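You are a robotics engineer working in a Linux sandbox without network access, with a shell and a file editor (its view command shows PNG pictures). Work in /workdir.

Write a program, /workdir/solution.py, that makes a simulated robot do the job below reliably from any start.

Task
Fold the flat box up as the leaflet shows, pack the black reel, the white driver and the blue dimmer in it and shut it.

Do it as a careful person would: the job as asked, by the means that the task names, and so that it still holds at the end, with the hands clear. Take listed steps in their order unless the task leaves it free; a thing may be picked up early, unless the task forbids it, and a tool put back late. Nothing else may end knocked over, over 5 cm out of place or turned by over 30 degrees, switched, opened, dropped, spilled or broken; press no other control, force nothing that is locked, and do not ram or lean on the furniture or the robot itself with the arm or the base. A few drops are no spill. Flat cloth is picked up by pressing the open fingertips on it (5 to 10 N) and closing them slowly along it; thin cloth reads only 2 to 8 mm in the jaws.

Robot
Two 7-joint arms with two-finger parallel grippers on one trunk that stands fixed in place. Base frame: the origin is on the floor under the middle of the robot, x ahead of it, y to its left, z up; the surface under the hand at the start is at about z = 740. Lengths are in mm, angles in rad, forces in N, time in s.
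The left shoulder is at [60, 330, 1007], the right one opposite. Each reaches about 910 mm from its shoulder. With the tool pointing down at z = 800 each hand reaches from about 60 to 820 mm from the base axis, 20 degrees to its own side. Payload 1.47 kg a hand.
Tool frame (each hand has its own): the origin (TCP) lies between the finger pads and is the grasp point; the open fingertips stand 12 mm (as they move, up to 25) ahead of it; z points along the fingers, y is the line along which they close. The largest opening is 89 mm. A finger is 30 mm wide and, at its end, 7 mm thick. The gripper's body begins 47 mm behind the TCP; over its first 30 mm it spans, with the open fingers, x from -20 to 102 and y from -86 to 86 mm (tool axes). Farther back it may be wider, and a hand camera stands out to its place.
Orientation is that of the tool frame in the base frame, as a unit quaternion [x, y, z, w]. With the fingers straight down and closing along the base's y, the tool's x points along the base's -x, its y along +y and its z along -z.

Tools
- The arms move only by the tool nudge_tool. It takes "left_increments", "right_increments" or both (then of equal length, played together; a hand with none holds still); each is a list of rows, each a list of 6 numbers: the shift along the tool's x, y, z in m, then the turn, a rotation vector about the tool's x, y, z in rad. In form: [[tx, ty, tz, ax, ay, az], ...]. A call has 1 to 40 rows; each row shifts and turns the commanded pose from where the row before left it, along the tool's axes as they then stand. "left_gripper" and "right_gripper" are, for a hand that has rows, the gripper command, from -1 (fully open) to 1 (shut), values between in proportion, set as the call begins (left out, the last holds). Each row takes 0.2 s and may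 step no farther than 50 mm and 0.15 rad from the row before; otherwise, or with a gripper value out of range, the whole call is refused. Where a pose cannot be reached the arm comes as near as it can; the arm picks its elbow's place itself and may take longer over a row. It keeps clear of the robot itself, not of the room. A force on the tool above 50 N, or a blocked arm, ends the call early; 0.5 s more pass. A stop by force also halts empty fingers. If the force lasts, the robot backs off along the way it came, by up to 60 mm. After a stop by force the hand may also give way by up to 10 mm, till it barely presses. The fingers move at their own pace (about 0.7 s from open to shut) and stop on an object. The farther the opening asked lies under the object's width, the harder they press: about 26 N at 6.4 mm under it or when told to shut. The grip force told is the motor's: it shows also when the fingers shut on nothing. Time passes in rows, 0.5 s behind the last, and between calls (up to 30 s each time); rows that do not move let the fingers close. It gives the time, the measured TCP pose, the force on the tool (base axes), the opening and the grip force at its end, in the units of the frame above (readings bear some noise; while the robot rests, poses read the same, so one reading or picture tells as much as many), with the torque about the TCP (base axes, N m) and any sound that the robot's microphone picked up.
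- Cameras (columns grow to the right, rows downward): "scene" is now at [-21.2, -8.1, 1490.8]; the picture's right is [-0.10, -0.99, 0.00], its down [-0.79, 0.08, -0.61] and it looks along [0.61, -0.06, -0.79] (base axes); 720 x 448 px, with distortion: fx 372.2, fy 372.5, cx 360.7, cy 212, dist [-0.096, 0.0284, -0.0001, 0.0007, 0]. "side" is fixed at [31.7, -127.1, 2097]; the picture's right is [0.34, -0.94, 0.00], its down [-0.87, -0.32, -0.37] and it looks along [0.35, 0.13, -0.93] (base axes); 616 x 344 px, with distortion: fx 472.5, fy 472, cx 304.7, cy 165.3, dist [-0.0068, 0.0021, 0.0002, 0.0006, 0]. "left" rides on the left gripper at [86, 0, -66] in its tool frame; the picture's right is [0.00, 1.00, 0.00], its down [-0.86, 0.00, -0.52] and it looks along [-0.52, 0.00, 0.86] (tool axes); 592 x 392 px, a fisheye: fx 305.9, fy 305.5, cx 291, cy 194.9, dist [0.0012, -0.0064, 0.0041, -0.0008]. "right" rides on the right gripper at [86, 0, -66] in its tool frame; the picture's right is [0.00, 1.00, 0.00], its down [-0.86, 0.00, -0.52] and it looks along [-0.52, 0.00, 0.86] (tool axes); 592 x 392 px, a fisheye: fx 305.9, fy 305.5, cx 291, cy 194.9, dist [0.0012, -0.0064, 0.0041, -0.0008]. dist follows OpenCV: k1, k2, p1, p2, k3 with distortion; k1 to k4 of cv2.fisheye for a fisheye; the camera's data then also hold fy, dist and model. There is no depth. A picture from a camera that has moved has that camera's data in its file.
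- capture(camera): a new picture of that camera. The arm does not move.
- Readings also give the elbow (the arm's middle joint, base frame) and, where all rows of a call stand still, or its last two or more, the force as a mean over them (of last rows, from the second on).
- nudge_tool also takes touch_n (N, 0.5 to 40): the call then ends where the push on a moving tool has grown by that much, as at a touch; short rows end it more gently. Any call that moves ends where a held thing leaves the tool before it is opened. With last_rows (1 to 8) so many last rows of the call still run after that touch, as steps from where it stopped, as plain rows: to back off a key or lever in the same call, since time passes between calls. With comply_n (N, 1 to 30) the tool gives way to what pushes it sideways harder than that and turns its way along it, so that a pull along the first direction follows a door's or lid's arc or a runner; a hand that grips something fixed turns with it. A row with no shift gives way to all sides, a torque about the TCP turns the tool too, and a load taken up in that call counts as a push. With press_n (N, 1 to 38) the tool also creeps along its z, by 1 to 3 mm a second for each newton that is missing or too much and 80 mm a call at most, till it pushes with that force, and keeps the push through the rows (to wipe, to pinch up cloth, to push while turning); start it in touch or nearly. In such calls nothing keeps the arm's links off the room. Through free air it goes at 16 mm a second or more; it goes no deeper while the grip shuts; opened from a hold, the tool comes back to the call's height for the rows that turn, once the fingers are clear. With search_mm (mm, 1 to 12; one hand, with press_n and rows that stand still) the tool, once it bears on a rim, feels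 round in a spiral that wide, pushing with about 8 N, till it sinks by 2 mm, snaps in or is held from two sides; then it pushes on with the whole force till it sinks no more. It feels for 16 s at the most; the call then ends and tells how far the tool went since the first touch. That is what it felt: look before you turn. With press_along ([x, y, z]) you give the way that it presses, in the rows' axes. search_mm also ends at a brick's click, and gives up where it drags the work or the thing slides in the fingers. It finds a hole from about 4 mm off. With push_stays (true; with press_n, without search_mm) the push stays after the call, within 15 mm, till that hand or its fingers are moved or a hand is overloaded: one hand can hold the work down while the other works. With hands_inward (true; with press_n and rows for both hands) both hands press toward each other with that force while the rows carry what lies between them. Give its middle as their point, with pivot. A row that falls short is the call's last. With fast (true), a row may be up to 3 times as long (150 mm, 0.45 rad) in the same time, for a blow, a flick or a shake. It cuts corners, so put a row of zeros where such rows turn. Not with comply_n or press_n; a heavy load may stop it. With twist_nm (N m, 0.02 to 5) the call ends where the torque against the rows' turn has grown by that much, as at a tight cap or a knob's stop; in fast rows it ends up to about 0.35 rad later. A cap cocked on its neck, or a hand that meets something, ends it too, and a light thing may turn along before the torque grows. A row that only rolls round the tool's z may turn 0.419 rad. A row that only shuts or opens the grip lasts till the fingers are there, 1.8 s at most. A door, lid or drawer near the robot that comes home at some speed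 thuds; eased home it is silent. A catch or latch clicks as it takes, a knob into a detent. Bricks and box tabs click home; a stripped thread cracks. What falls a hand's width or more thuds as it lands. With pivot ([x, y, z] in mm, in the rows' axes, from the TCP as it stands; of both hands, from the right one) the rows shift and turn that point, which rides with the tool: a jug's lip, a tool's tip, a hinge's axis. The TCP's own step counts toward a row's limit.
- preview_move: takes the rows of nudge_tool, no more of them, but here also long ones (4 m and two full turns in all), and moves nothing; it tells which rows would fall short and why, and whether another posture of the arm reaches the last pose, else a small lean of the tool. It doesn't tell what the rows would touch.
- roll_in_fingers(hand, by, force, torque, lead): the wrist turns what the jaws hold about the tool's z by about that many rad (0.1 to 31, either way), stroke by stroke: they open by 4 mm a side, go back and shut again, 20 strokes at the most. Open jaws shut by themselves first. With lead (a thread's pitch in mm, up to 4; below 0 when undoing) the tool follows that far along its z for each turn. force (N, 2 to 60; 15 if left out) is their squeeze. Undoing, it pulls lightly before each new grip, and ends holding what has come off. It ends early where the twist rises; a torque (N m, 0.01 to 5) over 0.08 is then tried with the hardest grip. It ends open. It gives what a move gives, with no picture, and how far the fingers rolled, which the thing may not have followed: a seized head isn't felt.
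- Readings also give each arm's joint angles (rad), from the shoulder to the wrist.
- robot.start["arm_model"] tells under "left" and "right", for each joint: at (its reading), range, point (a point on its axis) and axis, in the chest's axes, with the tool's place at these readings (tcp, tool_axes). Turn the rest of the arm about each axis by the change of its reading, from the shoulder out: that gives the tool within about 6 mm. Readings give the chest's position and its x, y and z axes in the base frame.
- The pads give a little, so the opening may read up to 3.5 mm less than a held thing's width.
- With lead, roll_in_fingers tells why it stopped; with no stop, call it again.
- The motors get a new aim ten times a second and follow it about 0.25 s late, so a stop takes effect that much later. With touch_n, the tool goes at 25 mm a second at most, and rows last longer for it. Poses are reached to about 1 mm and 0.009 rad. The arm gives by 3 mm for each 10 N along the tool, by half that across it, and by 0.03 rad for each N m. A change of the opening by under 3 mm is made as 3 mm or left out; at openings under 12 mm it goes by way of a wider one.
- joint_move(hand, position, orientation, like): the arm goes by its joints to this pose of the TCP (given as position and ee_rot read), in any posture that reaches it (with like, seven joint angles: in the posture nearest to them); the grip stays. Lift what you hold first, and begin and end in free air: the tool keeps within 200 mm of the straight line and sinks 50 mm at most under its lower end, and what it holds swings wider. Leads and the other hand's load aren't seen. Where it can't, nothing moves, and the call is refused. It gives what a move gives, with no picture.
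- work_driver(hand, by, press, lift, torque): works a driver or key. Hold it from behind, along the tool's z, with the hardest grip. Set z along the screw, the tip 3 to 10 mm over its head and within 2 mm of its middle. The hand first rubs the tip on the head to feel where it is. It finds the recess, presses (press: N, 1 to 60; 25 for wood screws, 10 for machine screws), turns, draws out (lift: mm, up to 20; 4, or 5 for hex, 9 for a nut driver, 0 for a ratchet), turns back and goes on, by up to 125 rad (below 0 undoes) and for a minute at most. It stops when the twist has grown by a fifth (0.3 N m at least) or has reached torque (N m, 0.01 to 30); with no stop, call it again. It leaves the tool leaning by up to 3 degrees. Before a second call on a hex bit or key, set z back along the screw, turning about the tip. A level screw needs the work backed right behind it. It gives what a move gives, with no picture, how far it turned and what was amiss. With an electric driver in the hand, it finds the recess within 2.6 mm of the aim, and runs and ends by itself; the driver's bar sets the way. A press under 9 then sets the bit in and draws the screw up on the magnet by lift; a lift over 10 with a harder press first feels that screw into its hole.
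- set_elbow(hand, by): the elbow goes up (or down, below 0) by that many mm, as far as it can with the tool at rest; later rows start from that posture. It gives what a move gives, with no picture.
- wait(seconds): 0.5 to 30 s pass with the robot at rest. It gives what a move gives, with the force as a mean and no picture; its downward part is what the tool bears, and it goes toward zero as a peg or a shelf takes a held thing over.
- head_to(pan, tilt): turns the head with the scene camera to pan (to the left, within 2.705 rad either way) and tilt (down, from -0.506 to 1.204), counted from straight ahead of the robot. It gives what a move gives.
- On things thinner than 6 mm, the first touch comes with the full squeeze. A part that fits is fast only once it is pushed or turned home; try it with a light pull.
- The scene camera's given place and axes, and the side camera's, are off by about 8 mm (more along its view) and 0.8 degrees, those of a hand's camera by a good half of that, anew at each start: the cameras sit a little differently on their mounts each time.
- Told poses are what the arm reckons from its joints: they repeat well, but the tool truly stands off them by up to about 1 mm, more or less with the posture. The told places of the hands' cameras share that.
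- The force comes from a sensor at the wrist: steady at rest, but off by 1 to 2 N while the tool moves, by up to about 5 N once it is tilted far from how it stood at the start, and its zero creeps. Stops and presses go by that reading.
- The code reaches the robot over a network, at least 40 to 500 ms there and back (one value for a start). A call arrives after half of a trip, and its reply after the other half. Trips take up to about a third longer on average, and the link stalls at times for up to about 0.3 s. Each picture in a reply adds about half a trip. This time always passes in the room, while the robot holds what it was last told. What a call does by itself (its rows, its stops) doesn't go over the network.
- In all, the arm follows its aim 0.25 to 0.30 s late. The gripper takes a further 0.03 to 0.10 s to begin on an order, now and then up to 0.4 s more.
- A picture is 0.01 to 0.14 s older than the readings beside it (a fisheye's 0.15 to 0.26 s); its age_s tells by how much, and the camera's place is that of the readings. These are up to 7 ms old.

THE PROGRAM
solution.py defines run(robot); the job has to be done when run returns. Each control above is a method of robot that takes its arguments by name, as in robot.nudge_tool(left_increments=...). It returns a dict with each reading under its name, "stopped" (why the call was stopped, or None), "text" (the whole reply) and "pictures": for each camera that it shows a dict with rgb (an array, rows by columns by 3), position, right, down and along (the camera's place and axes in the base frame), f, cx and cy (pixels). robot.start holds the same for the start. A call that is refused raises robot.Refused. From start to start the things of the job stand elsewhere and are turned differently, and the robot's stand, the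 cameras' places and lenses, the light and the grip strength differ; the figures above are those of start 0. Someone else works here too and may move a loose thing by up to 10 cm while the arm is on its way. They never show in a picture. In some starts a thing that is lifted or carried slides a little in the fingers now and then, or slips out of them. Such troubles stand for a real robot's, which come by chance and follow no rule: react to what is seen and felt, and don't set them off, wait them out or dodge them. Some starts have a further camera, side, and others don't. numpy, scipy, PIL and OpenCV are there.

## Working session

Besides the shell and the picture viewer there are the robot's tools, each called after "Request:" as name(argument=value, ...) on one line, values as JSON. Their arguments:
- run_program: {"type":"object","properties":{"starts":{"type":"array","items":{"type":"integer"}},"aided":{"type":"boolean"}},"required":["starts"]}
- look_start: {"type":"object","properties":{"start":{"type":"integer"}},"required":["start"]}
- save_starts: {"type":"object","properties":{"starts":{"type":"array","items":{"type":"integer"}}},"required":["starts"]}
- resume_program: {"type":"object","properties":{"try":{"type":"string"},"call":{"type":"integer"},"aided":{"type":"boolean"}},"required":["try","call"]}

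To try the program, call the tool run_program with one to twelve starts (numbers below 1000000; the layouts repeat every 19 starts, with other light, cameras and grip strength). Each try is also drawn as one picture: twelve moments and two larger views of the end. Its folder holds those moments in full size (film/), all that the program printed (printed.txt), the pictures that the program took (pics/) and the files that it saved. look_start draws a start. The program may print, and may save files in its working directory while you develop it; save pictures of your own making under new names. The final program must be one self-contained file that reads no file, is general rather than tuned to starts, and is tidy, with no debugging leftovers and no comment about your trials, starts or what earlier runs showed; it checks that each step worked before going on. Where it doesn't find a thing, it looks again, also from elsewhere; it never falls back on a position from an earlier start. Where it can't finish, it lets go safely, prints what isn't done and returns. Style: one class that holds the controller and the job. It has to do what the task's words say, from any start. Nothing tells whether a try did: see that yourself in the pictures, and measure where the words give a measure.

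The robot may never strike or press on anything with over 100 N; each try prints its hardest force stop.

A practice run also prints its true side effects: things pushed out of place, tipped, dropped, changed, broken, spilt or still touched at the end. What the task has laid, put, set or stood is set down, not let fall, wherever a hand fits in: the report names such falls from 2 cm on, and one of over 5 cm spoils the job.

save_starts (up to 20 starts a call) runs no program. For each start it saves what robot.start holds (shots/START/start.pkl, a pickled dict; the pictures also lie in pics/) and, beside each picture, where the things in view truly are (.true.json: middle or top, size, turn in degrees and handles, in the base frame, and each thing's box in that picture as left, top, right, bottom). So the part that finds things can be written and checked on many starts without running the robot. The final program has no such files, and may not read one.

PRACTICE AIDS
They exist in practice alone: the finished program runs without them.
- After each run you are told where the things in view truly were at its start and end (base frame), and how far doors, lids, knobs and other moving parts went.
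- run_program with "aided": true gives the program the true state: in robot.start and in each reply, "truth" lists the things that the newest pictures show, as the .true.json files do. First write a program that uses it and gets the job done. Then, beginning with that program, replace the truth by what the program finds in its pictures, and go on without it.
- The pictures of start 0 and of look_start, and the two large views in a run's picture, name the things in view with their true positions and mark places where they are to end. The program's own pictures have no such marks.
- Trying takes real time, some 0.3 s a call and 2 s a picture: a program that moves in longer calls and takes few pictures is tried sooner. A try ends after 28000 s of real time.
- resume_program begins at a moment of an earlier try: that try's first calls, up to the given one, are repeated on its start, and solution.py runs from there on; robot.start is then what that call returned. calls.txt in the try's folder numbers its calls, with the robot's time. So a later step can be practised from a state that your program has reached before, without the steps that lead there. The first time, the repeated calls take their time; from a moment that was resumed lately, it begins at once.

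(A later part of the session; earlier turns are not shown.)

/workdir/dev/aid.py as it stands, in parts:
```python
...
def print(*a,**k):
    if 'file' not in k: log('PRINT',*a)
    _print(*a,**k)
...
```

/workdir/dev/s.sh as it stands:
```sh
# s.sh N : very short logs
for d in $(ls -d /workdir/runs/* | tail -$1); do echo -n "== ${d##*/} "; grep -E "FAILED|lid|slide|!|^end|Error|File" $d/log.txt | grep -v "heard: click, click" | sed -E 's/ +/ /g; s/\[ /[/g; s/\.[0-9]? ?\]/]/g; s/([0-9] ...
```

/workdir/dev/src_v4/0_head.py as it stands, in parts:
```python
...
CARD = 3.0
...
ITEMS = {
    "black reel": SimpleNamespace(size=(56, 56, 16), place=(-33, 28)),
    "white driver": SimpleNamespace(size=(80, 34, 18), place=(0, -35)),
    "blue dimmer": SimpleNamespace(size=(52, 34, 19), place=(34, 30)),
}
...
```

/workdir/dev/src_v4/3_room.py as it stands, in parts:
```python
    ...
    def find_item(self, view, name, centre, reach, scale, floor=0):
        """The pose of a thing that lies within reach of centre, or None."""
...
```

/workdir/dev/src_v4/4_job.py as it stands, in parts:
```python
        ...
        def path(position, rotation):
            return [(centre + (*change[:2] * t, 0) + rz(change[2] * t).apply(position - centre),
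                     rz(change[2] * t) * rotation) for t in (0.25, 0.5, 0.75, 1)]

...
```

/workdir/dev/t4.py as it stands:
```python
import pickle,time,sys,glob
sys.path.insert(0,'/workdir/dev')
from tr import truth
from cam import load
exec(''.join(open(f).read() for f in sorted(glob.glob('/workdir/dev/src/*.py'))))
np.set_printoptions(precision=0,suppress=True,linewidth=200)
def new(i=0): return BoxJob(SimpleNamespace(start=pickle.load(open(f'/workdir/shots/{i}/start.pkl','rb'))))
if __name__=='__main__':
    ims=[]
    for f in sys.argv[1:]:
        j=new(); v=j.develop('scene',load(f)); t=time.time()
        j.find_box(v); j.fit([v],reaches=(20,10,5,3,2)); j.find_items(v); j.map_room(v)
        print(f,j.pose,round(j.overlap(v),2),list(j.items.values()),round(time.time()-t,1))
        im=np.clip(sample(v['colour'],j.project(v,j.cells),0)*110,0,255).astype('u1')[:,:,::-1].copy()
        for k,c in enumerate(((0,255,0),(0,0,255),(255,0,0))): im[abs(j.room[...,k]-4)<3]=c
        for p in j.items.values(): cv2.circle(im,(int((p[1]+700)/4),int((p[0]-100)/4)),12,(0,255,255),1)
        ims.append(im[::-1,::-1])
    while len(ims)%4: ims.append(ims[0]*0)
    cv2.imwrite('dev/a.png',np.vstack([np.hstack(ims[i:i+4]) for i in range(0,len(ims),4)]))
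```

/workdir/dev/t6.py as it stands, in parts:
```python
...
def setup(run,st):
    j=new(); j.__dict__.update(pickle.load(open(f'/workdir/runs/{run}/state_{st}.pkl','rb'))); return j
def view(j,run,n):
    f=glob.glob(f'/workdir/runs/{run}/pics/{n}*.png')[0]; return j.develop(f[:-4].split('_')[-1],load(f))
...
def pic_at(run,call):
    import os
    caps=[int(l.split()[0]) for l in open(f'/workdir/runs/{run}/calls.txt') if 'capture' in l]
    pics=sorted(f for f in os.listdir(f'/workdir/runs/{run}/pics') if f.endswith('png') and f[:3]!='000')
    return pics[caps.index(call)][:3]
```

Request:
run_program(starts=[61,97,118,60,127,140], aided=true)

```text
start 61: the program ran to its end; ended at 1152 s after 494 calls; force stops 0; side effects: none; picture: runs/056_start61/film.png
truly, at the start (base frame, mm): flat box middle [425.0, 66.0, 741.0], turned 21.0 degrees; black reel middle [376.0, -230.0, 748.0], turned -141.0 degrees; flat box inside top [425.0, 67.0, 743.0], turned 21.0 degrees; white driver middle [691.0, -87.0, 749.0], turned 136.0 degrees; blue dimmer middle [582.0, -162.0, 749.0], turned 121.0 degrees; flat box back wall middle [386.0, 170.0, 741.0], turned to -0.0 degrees (shut 90.0, open 0.0); flat box left side middle [326.0, 28.0, 741.0], turned to 0.0 degrees (shut 90.0, open 0.0); flat box left back ear middle [287.0, 132.0, 741.0], turned to 0.0 degrees (shut 90.0, open 0.0); flat box inner wall middle [484.0, -90.0, 741.0], turned to 0.0 degrees (shut 90.0, open 0.0); flat box right side middle [525.0, 103.0, 741.0], turned to 0.0 degrees (shut 90.0, open 0.0); flat box right back ear middle [485.0, 207.0, 741.0], turned to 0.0 degrees (shut 90.0, open 0.0); flat box front wall middle [465.0, -38.0, 741.0], turned to -0.0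 degrees (shut 90.0, open 0.0); flat box wall top middle [474.0, -64.0, 741.0], turned to -0.0 degrees (shut 90.0, open 0.0); flat box left front ear middle [366.0, -77.0, 741.0], turned to -0.0 degrees (shut 90.0, open 0.0); flat box lid middle [348.0, 269.0, 741.0], turned to 0.0 degrees (shut 90.0, open 0.0); flat box left lid wing middle [258.0, 238.0, 741.0], turned to 0.0 degrees (shut 90.0, open 0.0)
truly, at the end (base frame, mm): flat box middle [412.0, 55.0, 741.0], turned 12.0 degrees; black reel middle [376.0, 73.0, 751.0], turned -128.0 degrees; flat box inside top [411.0, 57.0, 743.0], turned 12.0 degrees; white driver middle [421.0, 18.0, 752.0], turned 12.0 degrees; blue dimmer middle [441.0, 88.0, 752.0], turned -167.0 degrees
truly, parts that move: flat box back wall turns from 90 (shut) to 0 (open) degrees: -0 at the start, -0.8 to 90.7 on the way, 87.4 at the end; flat box left side turns from 90 (shut) to 0 (open) degrees: 0 at the start, 0 to 158.3 on the way, 91 at the end; flat box left back ear turns from 90 (shut) to 0 (open) degrees: 0 at the start, -70.6 to 165.9 on the way, 89.5 at the end; flat box inner wall turns from 90 (shut) to 0 (open) degrees: 0 at the start, 0 to 108.9 on the way, 89.6 at the end; flat box right side turns from 90 (shut) to 0 (open) degrees: 0 at the start, 0 to 160.4 on the way, 91.5 at the end; flat box right back ear turns from 90 (shut) to 0 (open) degrees: 0 at the start, -77.1 to 159.3 on the way, 89.5 at the end; flat box front wall turns from 90 (shut) to 0 (open) degrees: -0 at the start, -0 to 90.6 on the way, 89.4 at the end; flat box wall top turns from 90 (shut) to 0 (open) degrees: -0 at the start, -0 to 98.4 on the way, 89.5 at the end
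The box is folded, packed and shut.

start 97: the program ran to its end; ended at 627 s after 240 calls; force stops 0; side effects: none; picture: runs/056_start97/film.png
truly, at the start (base frame, mm): flat box middle [369.0, 78.0, 741.0], turned -9.0 degrees; black reel middle [276.0, -172.0, 748.0], turned -74.0 degrees; flat box inside top [369.0, 80.0, 743.0], turned -9.0 degrees; white driver middle [387.0, -237.0, 749.0], turned -73.0 degrees; blue dimmer middle [533.0, -76.0, 749.0], turned 178.0 degrees; box leaflet middle [647.0, 192.0, 873.0], turned -98.0 degrees; flat box right side middle [474.0, 62.0, 741.0], turned to 0.0 degrees (shut 90.0, open 0.0); flat box right back ear middle [490.0, 171.0, 741.0], turned to 0.0 degrees (shut 90.0, open 0.0); flat box right front ear middle [457.0, -49.0, 741.0], turned to -0.0 degrees (shut 90.0, open 0.0); flat box back wall middle [386.0, 188.0, 741.0], turned to -0.0 degrees (shut 90.0, open 0.0); flat box right lid wing middle [497.0, 282.0, 741.0], turned to 0.0 degrees (shut 90.0, open 0.0); flat box front wall middle [352.0, -32.0, 741.0], turned to -0.0 degrees (shut 90.0, open 0.0); flat box wall top middle [348.0, -60.0, 741.0], turned to -0.0 degrees (shut 90.0, open 0.0); flat box lid middle [401.0, 293.0, 741.0], turned to 0.0 degrees (shut 90.0, open 0.0); flat box inner wall middle [344.0, -87.0, 741.0], turned to 0.0 degrees (shut 90.0, open 0.0); flat box left side middle [264.0, 94.0, 741.0], turned to 0.0 degrees (shut 90.0, open 0.0)
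truly, at the end (base frame, mm): flat box middle [365.0, 66.0, 742.0], turned 12.0 degrees; black reel middle [276.0, -172.0, 748.0], turned -74.0 degrees; flat box inside top [364.0, 68.0, 743.0], turned 12.0 degrees; white driver middle [387.0, -237.0, 749.0], turned -73.0 degrees; blue dimmer middle [533.0, -76.0, 749.0], turned 178.0 degrees; flat box lid flap middle [297.0, 378.0, 742.0], turned to 0.0 degrees (shut 90.0, open 0.0); white tray middle [410.0, 628.0, 753.0], turned -90.0 degrees
truly, parts that move: flat box right side turns from 90 (shut) to 0 (open) degrees: 0 at the start, 0 to 160 on the way, 89.7 at the end; flat box right back ear turns from 90 (shut) to 0 (open) degrees: 0 at the start, -75.9 to 163.5 on the way, 93.7 at the end; flat box right front ear turns from 90 (shut) to 0 (open) degrees: -0 at the start, -76 to 0.4 on the way, -43.3 at the end; flat box back wall turns from 90 (shut) to 0 (open) degrees: -0 at the start, -0.8 to 0.1 on the way, -0.2 at the end; flat box right lid wing turns from 90 (shut) to 0 (open) degrees: 0 at the start, 0 to 0 on the way, 0 at the end; flat box front wall turns from 90 (shut) to 0 (open) degrees: -0 at the start, -0 to 0.2 on the way, 0 at the end; flat box wall top turns from 90 (shut) to 0 (open) degrees: -0 at the start, -0 to 0.2 on the way, 0.2 at the end; flat box lid turns from 90 (shut) to 0 (open) degrees: 0 at the start, 0 to 0.7 on the way, 0.1 at the end
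While trying to fold in the near back ear: a pose is out of reach
While trying to fold in the near back ear: a pose is out of reach
While trying to fold in the near back ear: a pose is out of reach
While trying to fold in the near back ear: a pose is out of reach
While trying to fold in the near back ear: a pose is out of reach
While trying to fold in the near back ear: a pose is out of reach
Stopped: it did not work in six tries. Not done: fold in the near back ear, fold in the far front ear, fold in the near front ear, roll the front wall over, fold up the near wing, fold up the far wing, crease the flap, raise the back wall, pack the black reel, pack the white driver, pack the blue dimmer, shut the lid.

start 118: the program ran to its end; ended at 1247 s after 537 calls; force stops 0; side effects: none; picture: runs/056_start118/film.png
truly, at the start (base frame, mm): flat box middle [425.0, 66.0, 741.0], turned 21.0 degrees; black reel middle [376.0, -230.0, 748.0], turned -141.0 degrees; flat box inside top [425.0, 67.0, 743.0], turned 21.0 degrees; white driver middle [691.0, -87.0, 749.0], turned 136.0 degrees; blue dimmer middle [582.0, -162.0, 749.0], turned 121.0 degrees; flat box back wall middle [386.0, 170.0, 741.0], turned to -0.0 degrees (shut 90.0, open 0.0); flat box right back ear middle [485.0, 207.0, 741.0], turned to 0.0 degrees (shut 90.0, open 0.0); flat box right side middle [525.0, 103.0, 741.0], turned to 0.0 degrees (shut 90.0, open 0.0); flat box left back ear middle [287.0, 132.0, 741.0], turned to 0.0 degrees (shut 90.0, open 0.0); flat box left side middle [326.0, 28.0, 741.0], turned to 0.0 degrees (shut 90.0, open 0.0); flat box lid middle [348.0, 269.0, 741.0], turned to 0.0 degrees (shut 90.0, open 0.0); flat box right lid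 wing middle [437.0, 306.0, 741.0], turned to 0.0 degrees (shut 90.0, open 0.0); flat box front wall middle [465.0, -38.0, 741.0], turned to -0.0 degrees (shut 90.0, open 0.0); flat box right front ear middle [564.0, -2.0, 741.0], turned to -0.0 degrees (shut 90.0, open 0.0); box leaflet middle [709.0, 244.0, 873.0], turned -81.0 degrees; flat box wall top middle [474.0, -64.0, 741.0], turned to -0.0 degrees (shut 90.0, open 0.0)
truly, at the end (base frame, mm): flat box middle [408.0, 68.0, 741.0], turned 11.0 degrees; black reel middle [371.0, 87.0, 751.0], turned -130.0 degrees; flat box inside top [407.0, 69.0, 743.0], turned 11.0 degrees; white driver middle [416.0, 30.0, 752.0], turned 12.0 degrees; blue dimmer middle [435.0, 100.0, 752.0], turned -169.0 degrees; flat box lid flap middle [366.0, 274.0, 927.0], turned to 51.8 degrees (shut 90.0, open 0.0); flat box right lid wing middle [451.0, 235.0, 855.0], turned to 94.6 degrees (shut 90.0, open 0.0); flat box lid middle [374.0, 234.0, 841.0], turned to 12.8 degrees (shut 90.0, open 0.0); flat box left lid wing middle [303.0, 205.0, 855.0], turned to 93.9 degrees (shut 90.0, open 0.0)
truly, parts that move: flat box back wall turns from 90 (shut) to 0 (open) degrees: -0 at the start, -0.8 to 90.6 on the way, 42.3 at the end; flat box right back ear turns from 90 (shut) to 0 (open) degrees: 0 at the start, -76.5 to 163 on the way, 92.5 at the end; flat box right side turns from 90 (shut) to 0 (open) degrees: 0 at the start, 0 to 160.2 on the way, 91.5 at the end; flat box left back ear turns from 90 (shut) to 0 (open) degrees: 0 at the start, -73 to 161.1 on the way, 91.7 at the end; flat box left side turns from 90 (shut) to 0 (open) degrees: 0 at the start, 0 to 159 on the way, 91.2 at the end; flat box lid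 turns from 90 (shut) to 0 (open) degrees: 0 at the start, 0 to 31.4 on the way, 12.8 at the end; flat box right lid wing turns from 90 (shut) to 0 (open) degrees: 0 at the start, 0 to 162.5 on the way, 94.6 at the end; flat box front wall turns from 90 (shut) to 0 (open) degrees: -0 at the start, -0 to 90.6 on the way, 89.4 at the end
Stopped: it did not work in six tries. Not done: pack the blue dimmer, shut the lid.

start 60: the program ran to its end; ended at 1108 s after 482 calls; force stops 0; side effects: none; picture: runs/056_start60/film.png
truly, at the start (base frame, mm): flat box middle [585.0, -3.0, 741.0], turned 2.0 degrees; black reel middle [512.0, -359.0, 748.0], turned -20.0 degrees; flat box inside top [585.0, -1.0, 743.0], turned 2.0 degrees; white driver middle [634.0, -277.0, 749.0], turned 106.0 degrees; blue dimmer middle [721.0, -249.0, 749.0], turned 7.0 degrees; flat box left back ear middle [474.0, 103.0, 741.0], turned to 0.0 degrees (shut 90.0, open 0.0); flat box left side middle [479.0, -7.0, 741.0], turned to 0.0 degrees (shut 90.0, open 0.0); flat box back wall middle [580.0, 108.0, 741.0], turned to -0.0 degrees (shut 90.0, open 0.0); flat box left lid wing middle [480.0, 213.0, 741.0], turned to 0.0 degrees (shut 90.0, open 0.0); flat box lid middle [576.0, 214.0, 741.0], turned to 0.0 degrees (shut 90.0, open 0.0); flat box left front ear middle [483.0, -120.0, 741.0], turned to -0.0 degrees (shut 90.0, open 0.0); flat box inner wall middle [591.0, -169.0, 741.0], turned to 0.0 degrees (shut 90.0, open 0.0); flat box front wall middle [589.0, -114.0, 741.0], turned to -0.0 degrees (shut 90.0, open 0.0); flat box wall top middle [590.0, -142.0, 741.0], turned to -0.0 degrees (shut 90.0, open 0.0); flat box right back ear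 middle [686.0, 112.0, 741.0], turned to 0.0 degrees (shut 90.0, open 0.0); flat box right side middle [691.0, 1.0, 741.0], turned to 0.0 degrees (shut 90.0, open 0.0)
truly, at the end (base frame, mm): flat box middle [485.0, -40.0, 741.0], turned 1.0 degrees; black reel middle [452.0, -15.0, 751.0], turned -18.0 degrees; flat box inside top [485.0, -38.0, 743.0], turned 1.0 degrees; white driver middle [486.0, -77.0, 752.0], turned -178.0 degrees; blue dimmer middle [518.0, -12.0, 752.0], turned 2.0 degrees; flat box wall top middle [487.0, -124.0, 791.0], turned to 88.6 degrees (shut 90.0, open 0.0); flat box left front ear middle [435.0, -125.0, 766.0], turned to 89.6 degrees (shut 90.0, open 0.0); flat box front wall middle [487.0, -127.0, 766.0], turned to 89.4 degrees (shut 90.0, open 0.0); flat box lid flap middle [487.0, -115.0, 771.0], turned to 87.1 degrees (shut 90.0, open 0.0); flat box inner wall middle [487.0, -120.0, 767.0], turned to 90.6 degrees (shut 90.0, open 0.0); flat box right front ear middle [539.0, -122.0, 765.0], turned to 89.6 degrees (shut 90.0, open 0.0)
truly, parts that move: flat box left back ear turns from 90 (shut) to 0 (open) degrees: 0 at the start, -68 to 164.6 on the way, 89.5 at the end; flat box left side turns from 90 (shut) to 0 (open) degrees: 0 at the start, 0 to 157.4 on the way, 90.7 at the end; flat box back wall turns from 90 (shut) to 0 (open) degrees: -0 at the start, -1.1 to 90.6 on the way, 87.4 at the end; flat box left lid wing turns from 90 (shut) to 0 (open) degrees: 0 at the start, 0 to 159.6 on the way, 93.7 at the end; flat box lid turns from 90 (shut) to 0 (open) degrees: 0 at the start, 0 to 92.5 on the way, 92.5 at the end; flat box left front ear turns from 90 (shut) to 0 (open) degrees: -0 at the start,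 -68 to 161.5 on the way, 89.6 at the end; flat box inner wall turns from 90 (shut) to 0 (open) degrees: 0 at the start, 0 to 108.6 on the way, 90.6 at the end; flat box front wall turns from 90 (shut) to 0 (open) degrees: -0 at the start, -0 to 90.5 on the way, 89.4 at the end
While trying to pack the blue dimmer: the blue dimmer is not in the jaws
The box is folded, packed and shut.

start 127: the program ran to its end; ended at 1229 s after 481 calls; force stops 0; side effects: none; picture: runs/056_start127/film.png
truly, at the start (base frame, mm): flat box middle [426.0, 90.0, 741.0], turned 5.0 degrees; black reel middle [373.0, -298.0, 748.0], turned -175.0 degrees; flat box inside top [426.0, 92.0, 743.0], turned 5.0 degrees; white driver middle [355.0, -185.0, 749.0], turned -37.0 degrees; blue dimmer middle [467.0, -226.0, 749.0], turned -54.0 degrees; flat box front wall middle [436.0, -21.0, 741.0], turned to -0.0 degrees (shut 90.0, open 0.0); flat box right side middle [531.0, 100.0, 741.0], turned to 0.0 degrees (shut 90.0, open 0.0); flat box wall top middle [439.0, -49.0, 741.0], turned to -0.0 degrees (shut 90.0, open 0.0); flat box right front ear middle [542.0, -12.0, 741.0], turned to -0.0 degrees (shut 90.0, open 0.0); flat box inner wall middle [441.0, -76.0, 741.0], turned to 0.0 degrees (shut 90.0, open 0.0); flat box left side middle [320.0, 80.0, 741.0], turned to 0.0 degrees (shut 90.0, open 0.0); flat box left front ear middle [331.0, -32.0, 741.0], turned to -0.0 degrees (shut 90.0, open 0.0); flat box back wall middle [415.0, 201.0, 741.0], turned to -0.0 degrees (shut 90.0, open 0.0); flat box right back ear middle [521.0, 210.0, 741.0], turned to 0.0 degrees (shut 90.0, open 0.0); box leaflet middle [723.0, 5.0, 873.0], turned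 -76.0 degrees; flat box left back ear middle [310.0, 190.0, 741.0], turned to 0.0 degrees (shut 90.0, open 0.0)
truly, at the end (base frame, mm): flat box middle [410.0, 99.0, 741.0], turned -5.0 degrees; black reel middle [381.0, 129.0, 751.0], turned 140.0 degrees; flat box inside top [410.0, 101.0, 743.0], turned -5.0 degrees; white driver middle [407.0, 62.0, 752.0], turned -5.0 degrees; blue dimmer middle [446.0, 123.0, 752.0], turned -5.0 degrees; white tray middle [410.0, 628.0, 753.0], turned -90.0 degrees
truly, parts that move: flat box front wall turns from 90 (shut) to 0 (open) degrees: -0 at the start, -0 to 90.6 on the way, 89.4 at the end; flat box right side turns from 90 (shut) to 0 (open) degrees: 0 at the start, 0 to 160.1 on the way, 91.5 at the end; flat box wall top turns from 90 (shut) to 0 (open) degrees: -0 at the start, -0 to 98.1 on the way, 87.7 at the end; flat box right front ear turns from 90 (shut) to 0 (open) degrees: -0 at the start, -76.3 to 159.5 on the way, 89.6 at the end; flat box inner wall turns from 90 (shut) to 0 (open) degrees: 0 at the start, 0 to 108.5 on the way, 91.4 at the end; flat box left side turns from 90 (shut) to 0 (open) degrees: 0 at the start, 0 to 157.7 on the way, 91.5 at the end; flat box left front ear turns from 90 (shut) to 0 (open) degrees: -0 at the start, -68.7 to 159.7 on the way, 89.6 at the end; flat box back wall turns from 90 (shut) to 0 (open) degrees: -0 at the start, -0.9 to 90.7 on the way, 87.5 at the end
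While trying to pack the black reel: the black reel is not in the jaws
The box is folded, packed and shut.

start 140: the program ran to its end; ended at 1157 s after 476 calls; force stops 0; side effects: none; picture: runs/056_start140/film.png
truly, at the start (base frame, mm): flat box middle [457.0, 28.0, 741.0], turned 5.0 degrees; black reel middle [365.0, -288.0, 748.0], turned -18.0 degrees; flat box inside top [457.0, 30.0, 743.0], turned 5.0 degrees; white driver middle [465.0, -347.0, 749.0], turned 151.0 degrees; blue dimmer middle [636.0, -242.0, 749.0], turned -98.0 degrees; flat box right side middle [563.0, 38.0, 741.0], turned to 0.0 degrees (shut 90.0, open 0.0); flat box back wall middle [448.0, 139.0, 741.0], turned to -0.0 degrees (shut 90.0, open 0.0); flat box left side middle [351.0, 19.0, 741.0], turned to 0.0 degrees (shut 90.0, open 0.0); flat box front wall middle [467.0, -82.0, 741.0], turned to -0.0 degrees (shut 90.0, open 0.0); flat box wall top middle [469.0, -110.0, 741.0], turned to -0.0 degrees (shut 90.0, open 0.0); flat box right back ear middle [553.0, 148.0, 741.0], turned to 0.0 degrees (shut 90.0, open 0.0); flat box right front ear middle [572.0, -75.0, 741.0], turned to -0.0 degrees (shut 90.0, open 0.0); flat box left back ear middle [342.0, 130.0, 741.0], turned to 0.0 degrees (shut 90.0, open 0.0); flat box left front ear middle [361.0, -93.0, 741.0], turned to -0.0 degrees (shut 90.0, open 0.0); flat box inner wall middle [471.0, -138.0, 741.0], turned to 0.0 degrees (shut 90.0, open 0.0); flat box lid middle [438.0, 245.0, 741.0], turned to 0.0 degrees (shut 90.0, open 0.0)
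truly, at the end (base frame, mm): flat box middle [440.0, 46.0, 741.0], turned 0.0 degrees; black reel middle [408.0, 72.0, 751.0], turned -19.0 degrees; flat box inside top [440.0, 47.0, 743.0], turned 0.0 degrees; white driver middle [440.0, 7.0, 752.0], turned 180.0 degrees; blue dimmer middle [474.0, 69.0, 752.0], turned 179.0 degrees; white tray middle [460.0, 578.0, 753.0], turned -90.0 degrees
truly, parts that move: flat box right side turns from 90 (shut) to 0 (open) degrees: 0 at the start, 0 to 159.9 on the way, 91.5 at the end; flat box back wall turns from 90 (shut) to 0 (open) degrees: -0 at the start, -0.6 to 90.7 on the way, 87.5 at the end; flat box left side turns from 90 (shut) to 0 (open) degrees: 0 at the start, 0 to 158.1 on the way, 91.4 at the end; flat box front wall turns from 90 (shut) to 0 (open) degrees: -0 at the start, -0 to 90.6 on the way, 89.4 at the end; flat box wall top turns from 90 (shut) to 0 (open) degrees: -0 at the start, -0 to 98.4 on the way, 88.1 at the end; flat box right back ear turns from 90 (shut) to 0 (open) degrees: 0 at the start, -75.5 to 161.7 on the way, 89.8 at the end; flat box right front ear turns from 90 (shut) to 0 (open) degrees: -0 at the start, -75.6 to 160.2 on the way, 89.6 at the end; flat box left back ear turns from 90 (shut) to 0 (open) degrees: 0 at the start, -70 to 162.8 on the way, 90 at the end
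While trying to shut the lid: the holding finger found no card
The box is folded, packed and shut.
```

```bash
cd /workdir; for s in 118 60 97; do mkdir -p dev/data/056_$s; cp runs/056_start$s/pics/* dev/data/056_$s/; done; du -sh dev/data; sh dev/s.sh 6 | cut -c1-200
```

```text
114M	dev/data
== 056_start118 130 slide [427 66 21] -> [427 66 0]|270 slide [429 64 -1] -> [405 64 12]|409-431 dimmer FAILED L12/13|431-452 dimmer FAILED L13/13|452-473 dimmer FAILED BW42/42 L11/13|473-494 dimmer F
== 056_start127 54 slide [428 89 6] -> [404 89 18]|139 slide [403 87 19] -> [403 99 -6]|374-387 reel FAILED |450-480 lid BW85/88 L92/93 F88/87|end 1228 elbow -374 (190, 168, -543)|
== 056_start140 129 slide [459 30 6] -> [435 42 0]|PRINT While trying to shut the lid: the holding finger found no card|421-443 lid FAILED BW36/41 L16/10 F48/51|443-475 lid BW81/88 L98/93 F88/87|end 1
== 056_start60 56 slide [588 -4 3] -> [492 -16 -6]|272 slide [492 -20 -6] -> [484 -32 0]|414-427 dimmer FAILED |448-481 lid BW86/87 L92/92 F88/87|end 1108 elbow -423 (1, 62, -486)|
== 056_start61 131 slide [427 65 22] -> [427 65 0]|272 slide [431 60 -0] -> [407 60 12]|432-463 lid FAILED BW82/87 L94/92 F88/87|463-493 lid L95/93|end 1151 elbow -397 (3, 41, -438)|
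== 056_start97 55 slide [371 78 -9] -> [331 114 18]|116 slide [331 114 17] -> [363 66 12]| ! 136 ["left hand out of reach, approached as far as the arm can: row 1 (row 1: the arm would meet the robot'
```

```bash
cd /workdir && sed -n '/^13[0-9] /,/^14[3] /p' runs/056_start97/full.txt | cut -c1-260 | head -40; grep ' at ' runs/056_start97/full.txt; echo; grep -n -B12 -A3 'found no card' runs/056_start140/full.txt | cut -c1-200; echo; grep -B6 -A3 'not in the jaws' runs/056_start{60,127}/full.txt | cut -c18-200
```

```text
130 track  L[-123.4   93.3  110.5] F[-0. -0. -0.] w0.0 R[   1.  -128.4  110.8] F[-0.2  0.1 -0.3] w0.0 
130 TRACK [0.  0.7 0.2] [ 1.  -0.8  0.2]
131 press  L[-124.1   95.2  110.6] F[-0.1 -0.1  0.1] w0.0 R[  -0.1 -129.7    8.6] F[-0.   0.3 -0.5] w0.0 
132 press  L[-124.1   95.1  110.6] F[ 0.1 -0.1 -0. ] w0.0 R[   0.6 -129.7    3.5] F[ 0.7  0.5 -4.6] w0.0 [365.  66.  12.]
133 press  L[-124.2   95.2  110.6] F[-0.  -0.1 -0. ] w0.0 R[   0.6 -129.8    3. ] F[  3.7   0.7 -14.8] w0.0 
134 press  L[-124.1   95.2  110.6] F[ 0.1 -0.1 -0. ] w0.0 R[   0.6 -129.7    3. ] F[  0.6   0.7 -13.4] w0.0 
135 fold_ear  L[-123.3   93.5   10.6] F[0.  0.2 0.1] w0.0 R[   0.6 -129.7    3.1] F[  0.6   0.7 -13.2] w0.0 
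  ! 136 ["left hand out of reach, approached as far as the arm can: row 1 (row 1: the arm would meet the robot's body; short by 4.0 mm and 0.017 rad)"]
136 fold_ear  L[-123.3   95.5   10.7] F[-0.1 -0.2  0.1] w0.0 R[   0.7 -129.8    3.1] F[  0.5   0.6 -13.8] w0.0 
PRINT While trying to fold in the near back ear: a pose is out of reach
137 rise  L[-122.7   95.1  117.1] F[0.3 0.3 0.3] w0.0 R[   0.6 -129.7    3. ] F[  0.5   0.5 -13.2] w0.0 
138 rise  L[-122.6   94.9  116.7] F[0.3 0.3 0.4] w0.0 R[   0.5 -129.7    4.2] F[ 0.   0.1 -0.3] w0.0 
139 rise  L[-122.7   94.9  116.8] F[ 0.3  0.4 -0. ] w0.0 R[   0.  -129.9  117.2] F[-0.1  0.2 -0.3] w0.0 
140 travel  
   J l [ -22.  -20.   -1.  105.   -0.   95. -112.] [490. 108. 113.] e1.7
   J r [-10. -20.  11. 104.   4.  95. -89.] [491. 108. -85.] e0.8
141 survey  
142 travel  L[  9.9 174.2 132. ] F[-0.6 -0.4 -0.2] w88.8 
   J l [  -7.  -30.    8.  161.   36.   55. -113.] [234.  64. 102.] e1.0
143 look_down  L[  9.9 174.2 132. ] F[-0. -0. -0.] w88.8 
24   at [368.4  78.5  -8.9] err [-0.6  0.5  0.1] margins [-8.  0. -8.  0.]
65   at [332.5 114.7  17.6] err [ 0.5  0.7 -0.4] margins [ -3.  22. -27.   5.]
96   at [331.3 114.8  18. ] err [ 0.3  0.8 -0. ] margins [1. 4.]
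126   at [364.   66.7  12.2] err [0.  0.7 0.2] margins [10. 10.]
145   at [364.6  67.3  12.3] err [-0.4  1.3  0.3] margins [10. 10.]
164   at [364.6  67.   12.2] err [-0.4  1.   0.2] margins [10. 10.]
183   at [364.3  66.5  12.1] err [0.3 0.5 0.1] margins [10. 10.]
202   at [364.5  66.9  12.1] err [-0.5  0.9  0.1] margins [11. 11.]
221   at [364.6  66.9  12.1] err [-0.4  0.9  0.1] margins [11. 11.]

576-427 track  L[ -0.3 280.1 189.9] F[-0. -0. -0.] w30.1 R[ -0.6 -82.4 108.2] F[-0.1 -0.1  0.2] w0.0 
577-427 TRACK [ 0.8 -3.8 -0.4] [-0.1 -3.5 -0.4]
578-428 press  L[  0.6 279.9 190. ] F[-0.2  0.2 -0.1] w30.1 R[  0.1 -80.9  61.2] F[-0.1  0.1 -0. ] w0.0 
579-429 press  L[  0.6 279.8 190. ] F[-0.2  0.1 -0. ] w30.1 R[  0.7 -81.6  53.9] F[-0.5  0.5 -0.1] w0.0 [439.  43.   0.]
580-430 press  L[  0.6 279.8 190. ] F[-0.3  0.1  0.1] w30.1 R[ -0.6 -80.   48.6] F[-0.1  0.3 -0. ] w0.0 reel[407  73 751]/-19 iver[439   8 752]/180 mmer[474  72 752]/179 [439.  47.   0.]
581-431 press  L[  0.6 279.8 190. ] F[-0.2  0.1 -0. ] w30.1 R[  0.1 -82.1  43.4] F[-0.1 -0.2  0.2] w0.0 [439.  48.   0.]
582-432 press  L[  0.6 279.8 190. ] F[-0.2  0.2 -0. ] w30.1 R[  1.2 -81.3  39.3] F[-0.1 -0.1 -0. ] w0.0 
583-433 press  L[  0.6 279.8 190. ] F[-0.2  0.3 -0.1] w30.1 R[  0.5 -81.4  33.8] F[-0.2  0.1  0.1] w0.0 
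584-434 press  L[  0.6 279.8 190. ] F[-0.2  0.1 -0. ] w30.1 R[  0.  -80.9  29.7] F[-0.2 -0.   0.1] w0.0 
585-435 press  L[  0.6 279.8 190. ] F[-0.1  0.2 -0. ] w30.1 R[  1.5 -81.3  23.7] F[-0.1 -0.1 -0. ] w0.0 
586-436 press  L[  0.6 279.8 190. ] F[-0.2  0.2  0.1] w30.1 R[  0.5 -81.4  20.3] F[-0.2 -0.1  0.1] w0.0 
587-437 press  L[  0.6 279.8 190. ] F[-0.1 -0.  -0.1] w30.1 R[  0.6 -81.3  15.4] F[-0.3 -0.1 -0.1] w0.0 
588:PRINT While trying to shut the lid: the holding finger found no card
589-438 rise  L[  0.6 279.8 190. ] F[-0.2 -0.  -0. ] w30.1 R[  1.  -80.6 127.8] F[-0.1  0.1  0.1] w0.0 
590-439 travel  
591-   J l [ -25.  -21.    2.  106.    0.   95. -113.] [490. 108. 113.] e1.0

full.txt-   J r [11. 46. -6. 69.  5. 65. -6.] [596.  77.  -4.] e0.8
full.txt-418 pick  R[ 229.6 -215.6   94.3] F[-0. -0. -0.] w88.8 
full.txt-419 pick  R[ 229.9 -215.7   64.3] F[ 0.2  0.3 -0.1] w52.0 mmer[ 704 -199  749]/9
full.txt-420 pick  R[ 230.5 -215.3    7.3] F[-0.1  0.5 -2.9] w52.0 
full.txt-421 pick  R[ 231.  -213.6    7. ] F[ 0.5 -0.8 -6. ] w27.1 mmer[ 706 -209  749]/9
full.txt-422 pick  R[ 231.  -213.7    9.7] F[ 0.1  0.1 -0. ] w52.0 mmer[ 704 -198  749]/8
full.txt:PRINT While trying to pack the blue dimmer: the blue dimmer is not in the jaws
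full.txt-423 rise  R[ 229.2 -216.1  113.5] F[ 0.2 -0.1 -0.1] w52.0 
full.txt-424 travel  
full.txt-   J r [  9. -20.  -3. 105.  -1.  95. -84.] [491. 108. -85.] e1.4

/full.txt-   J r [-18. -19.  25. 157.  12.  41.  37.] [256.  53.  46.] e1.2
/full.txt-378 pick  R[   3.2 -396.8   90.9] F[-0. -0. -0.] w88.8 
/full.txt-379 pick  R[  -1.8 -398.    66.9] F[ 0.1  0.2 -0.2] w73.9 
/full.txt-380 pick  R[  -1.2 -397.     6.8] F[ 0.1  0.4 -0.2] w73.9 reel[ 320 -261  748]/-175
/full.txt-381 pick  R[  -2.  -397.1    1.3] F[-0.   0.1  0.1] w48.7 
/full.txt-382 pick  R[  -1.3 -397.     6.5] F[0.1 0.3 0.1] w73.9 
/full.txt:PRINT While trying to pack the black reel: the black reel is not in the jaws
/full.txt-383 rise  R[  -2.1 -397.2  123.2] F[ 0.3  0.1 -0.1] w73.9 
/full.txt-384 travel  
/full.txt-   J r [  5. -19.  -0. 105.  -0.  95. -85.] [491. 108. -85.] e1.3
```

```bash
cd /workdir && sed -n '/^12[6-9] /,/^130 /p' runs/056_start97/full.txt | cut -c1-200 | head; python3 - <<'E'
import sys; sys.path.insert(0,'/workdir/dev')
from t6 import *
for k in (97,2,116,135,154): 
    s=new(k).state; print(k,s['chest position'],s['chest axes'][0],new(k).shoulder)
run='056_start118'
caps=[l.strip()[:70] for l in open(f'runs/{run}/calls.txt') if 'capture' in l and 370<int(l.split()[0])<460]
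print(caps)
j=setup(run,431); j.tint={}
ims=[]
for c in [int(x.split()[0]) for x in caps if 'right' in x][-9:-3]:
    v=view(j,run,pic_at(run,c)); print(c,j.grey['right'],[j.find_item(v,n,j.pose,70,1,CARD) for n in ITEMS])
    ims.append(np.vstack([v['rgb'],np.clip(v['colour']*110,0,255).astype('u1')])[:,100:-100,::-1])
cv2.imwrite('dev/a.png',np.hstack(ims[:4]))
E
```

```text
126 survey  
126   at [364.   66.7  12.2] err [0.  0.7 0.2] margins [10. 10.]
127 travel  R[   0.8 -128.2  110.7] F[0.2 0.4 0.2] w0.0 
   J r [ -9.  -5.  42. 139.  26.  42.   2.] [342.  53.  10.] e2.1
128 travel  L[-123.4   93.3  110.5] F[ 0.2  0.1 -0.1] w0.0 R[   1.  -128.4  110.8] F[-0.2  0.1 -0.3] w0.0 
   J l [-15. -80.  67. 155.  54.  87.  20.] [245.  70. -75.] e0.7
129 track  L[-123.4   93.3  110.5] F[-0. -0. -0.] w0.0 R[   1.  -128.4  110.8] F[-0.2  0.1 -0.3] w0.0 
130 track  L[-123.4   93.3  110.5] F[-0. -0. -0.] w0.0 R[   1.  -128.4  110.8] F[-0.2  0.1 -0.3] w0.0 
97 [-0.0, -0.0, 1007.1] [1.0, 0.0004, 0.0] {'left': array([  59.9,  330. , 1007.1]), 'right': array([  60.1, -330. , 1007.1])}
2 [0.0, -0.1, 1007.2] [1.0, 0.0004, 0.0] {'left': array([  59.9,  329.9, 1007.2]), 'right': array([  60.1, -330.1, 1007.2])}
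116 [-0.1, -0.1, 1006.9] [1.0, 0.0004, 0.0] {'left': array([  59.8,  329.9, 1006.9]), 'right': array([  60. , -330.1, 1006.9])}
135 [-0.1, -0.0, 1007.1] [1.0, 0.0004, 0.0] {'left': array([  59.8,  330. , 1007.1]), 'right': array([  60. , -330. , 1007.1])}
154 [0.0, -0.0, 1007.2] [1.0, 0.0004, 0.0] {'left': array([  59.9,  330. , 1007.2]), 'right': array([  60.1, -330. , 1007.2])}
['371 891.1 s capture', '379 908.2 s capture', '380 908.5 s capture', '386 922.7 s capture', '388 926.6 s capture', '390 930.3 s capture', '392 934.3 s capture', '400 954.8 s capture', '401 955.0 s capture', '407 968.6 s capture', '409 972.7 s capture', '411 976.6 s capture', '413 982.1 s capture', '421 1001.2 s capture', '422 1001.4 s capture', '429 1017.4 s capture', '431 1021.6 s capture', '433 1025.6 s capture', '435 1030.3 s capture', '443 1046.8 s capture', '444 1047.1 s capture', '450 1061.5 s capture', '452 1065.7 s capture', '454 1069.7 s capture', '456 1074.4 s capture']Traceback (most recent call last):
  File "<stdin>", line 13, in <module>
    return _nx.concatenate(arrs, 1, dtype=dtype, casting=casting)
           ~~~~~~~~~~~~~~~^^^^^^^^^^^^^^^^^^^^^^^^^^^^^^^^^^^^^^^
ValueError: need at least one array to concatenate
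```

View /workdir/dev/a.png

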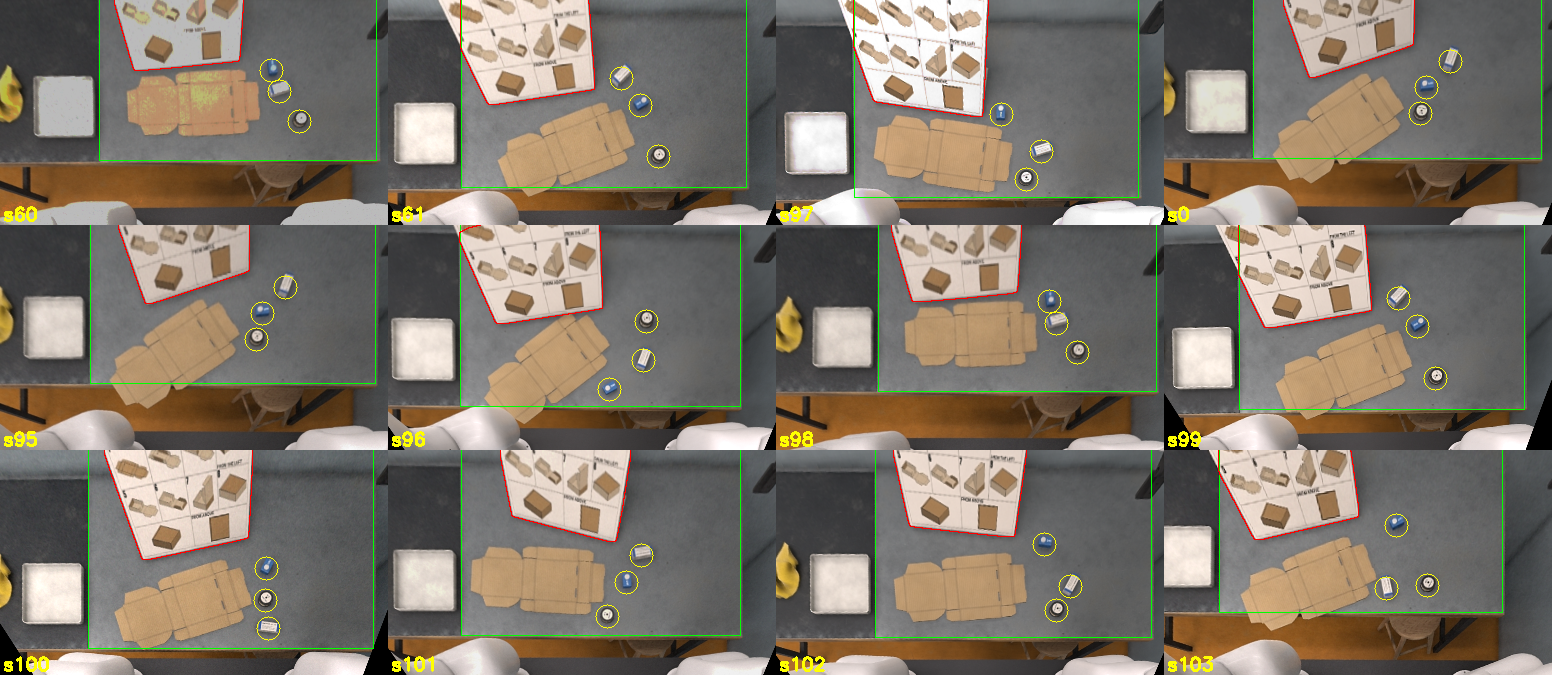

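```bash
cd /workdir && python3 - <<'E'
import sys; sys.path.insert(0,'/workdir/dev')
from t6 import *
run='056_start118'
j=setup(run,431); j.tint={}
ims=[]
for c in (409,431,433,435):
    v=view(j,run,pic_at(run,c)); print(c,j.grey['right'],[j.find_item(v,n,j.pose,70,1,CARD) for n in ITEMS])
    ims.append(np.vstack([v['rgb'],np.clip(v['colour']*110,0,255).astype('u1')])[:,100:-100,::-1])
cv2.imwrite('dev/a.png',np.hstack(ims[:4]))
E
```

```text
409 [160.5 169.6 170. ] [array([371.2,  87.2,   0. ]), array([416.2,  31.2,  12. ]), None]
431 [162.5 171.7 172.4] [array([372.2,  87.2,   0. ]), array([416.2,  31.2,  12. ]), None]
433 [162.5 171.7 172.4] [array([371.2,  87.2,   0. ]), array([415.2,  31.2,  12. ]), array([434.2, 101.2, 191. ])]
435 [181.8 191.8 192. ] [array([372.2,  88.2,   0. ]), array([416.2,  32.2,  12. ]), array([436.2, 102.2, 191. ])]Traceback (most recent call last):
  File "<stdin>", line 9, in <module>
    return _nx.concatenate(arrs, 1, dtype=dtype, casting=casting)
           ~~~~~~~~~~~~~~~^^^^^^^^^^^^^^^^^^^^^^^^^^^^^^^^^^^^^^^
ValueError: all the input array dimensions except for the concatenation axis must match exactly, but along dimension 0, the array at index 0 has size 784 and the array at index 2 has size 896
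```

View /workdir/dev/a.png

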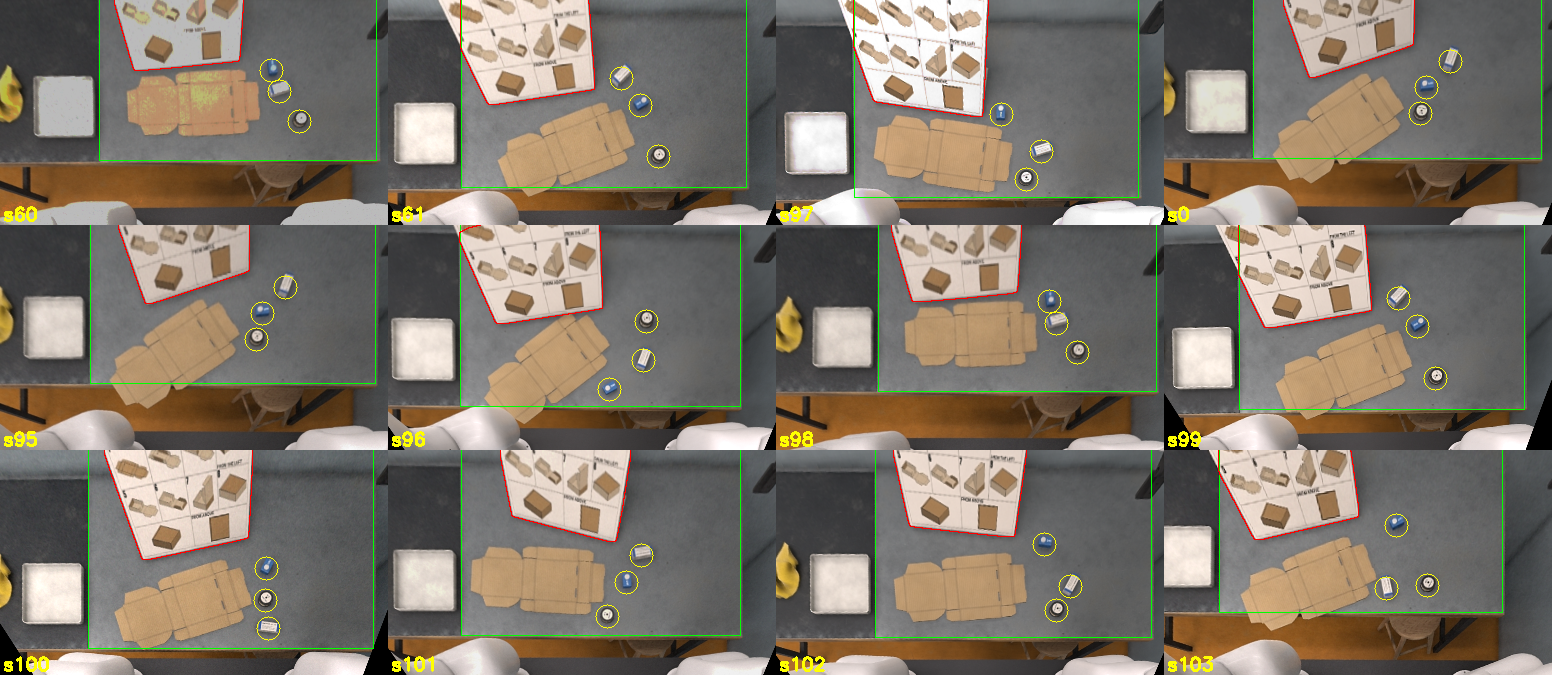

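```bash
cd /workdir && rm dev/a.png; python3 - <<'E'
import sys; sys.path.insert(0,'/workdir/dev')
from t6 import *
run='056_start118'
j=setup(run,431); j.tint={}
v=view(j,run,pic_at(run,431)); c=v['colour']
image = np.clip(np.dstack([(c.min(-1) - 1.1) / 0.45, 0*c[...,0],(c[..., 2] - c[..., 0] - 0.1) / 0.4]), 0, 1)
cv2.imwrite('dev/a.png',cv2.resize(np.hstack([x[80:320,170:420,::-1] for x in (v['rgb'],np.clip(c*110,0,255).astype('u1'),np.uint8(image*255))]),None,fx=1.5,fy=1.5))
E
```

```text
(no output)
```

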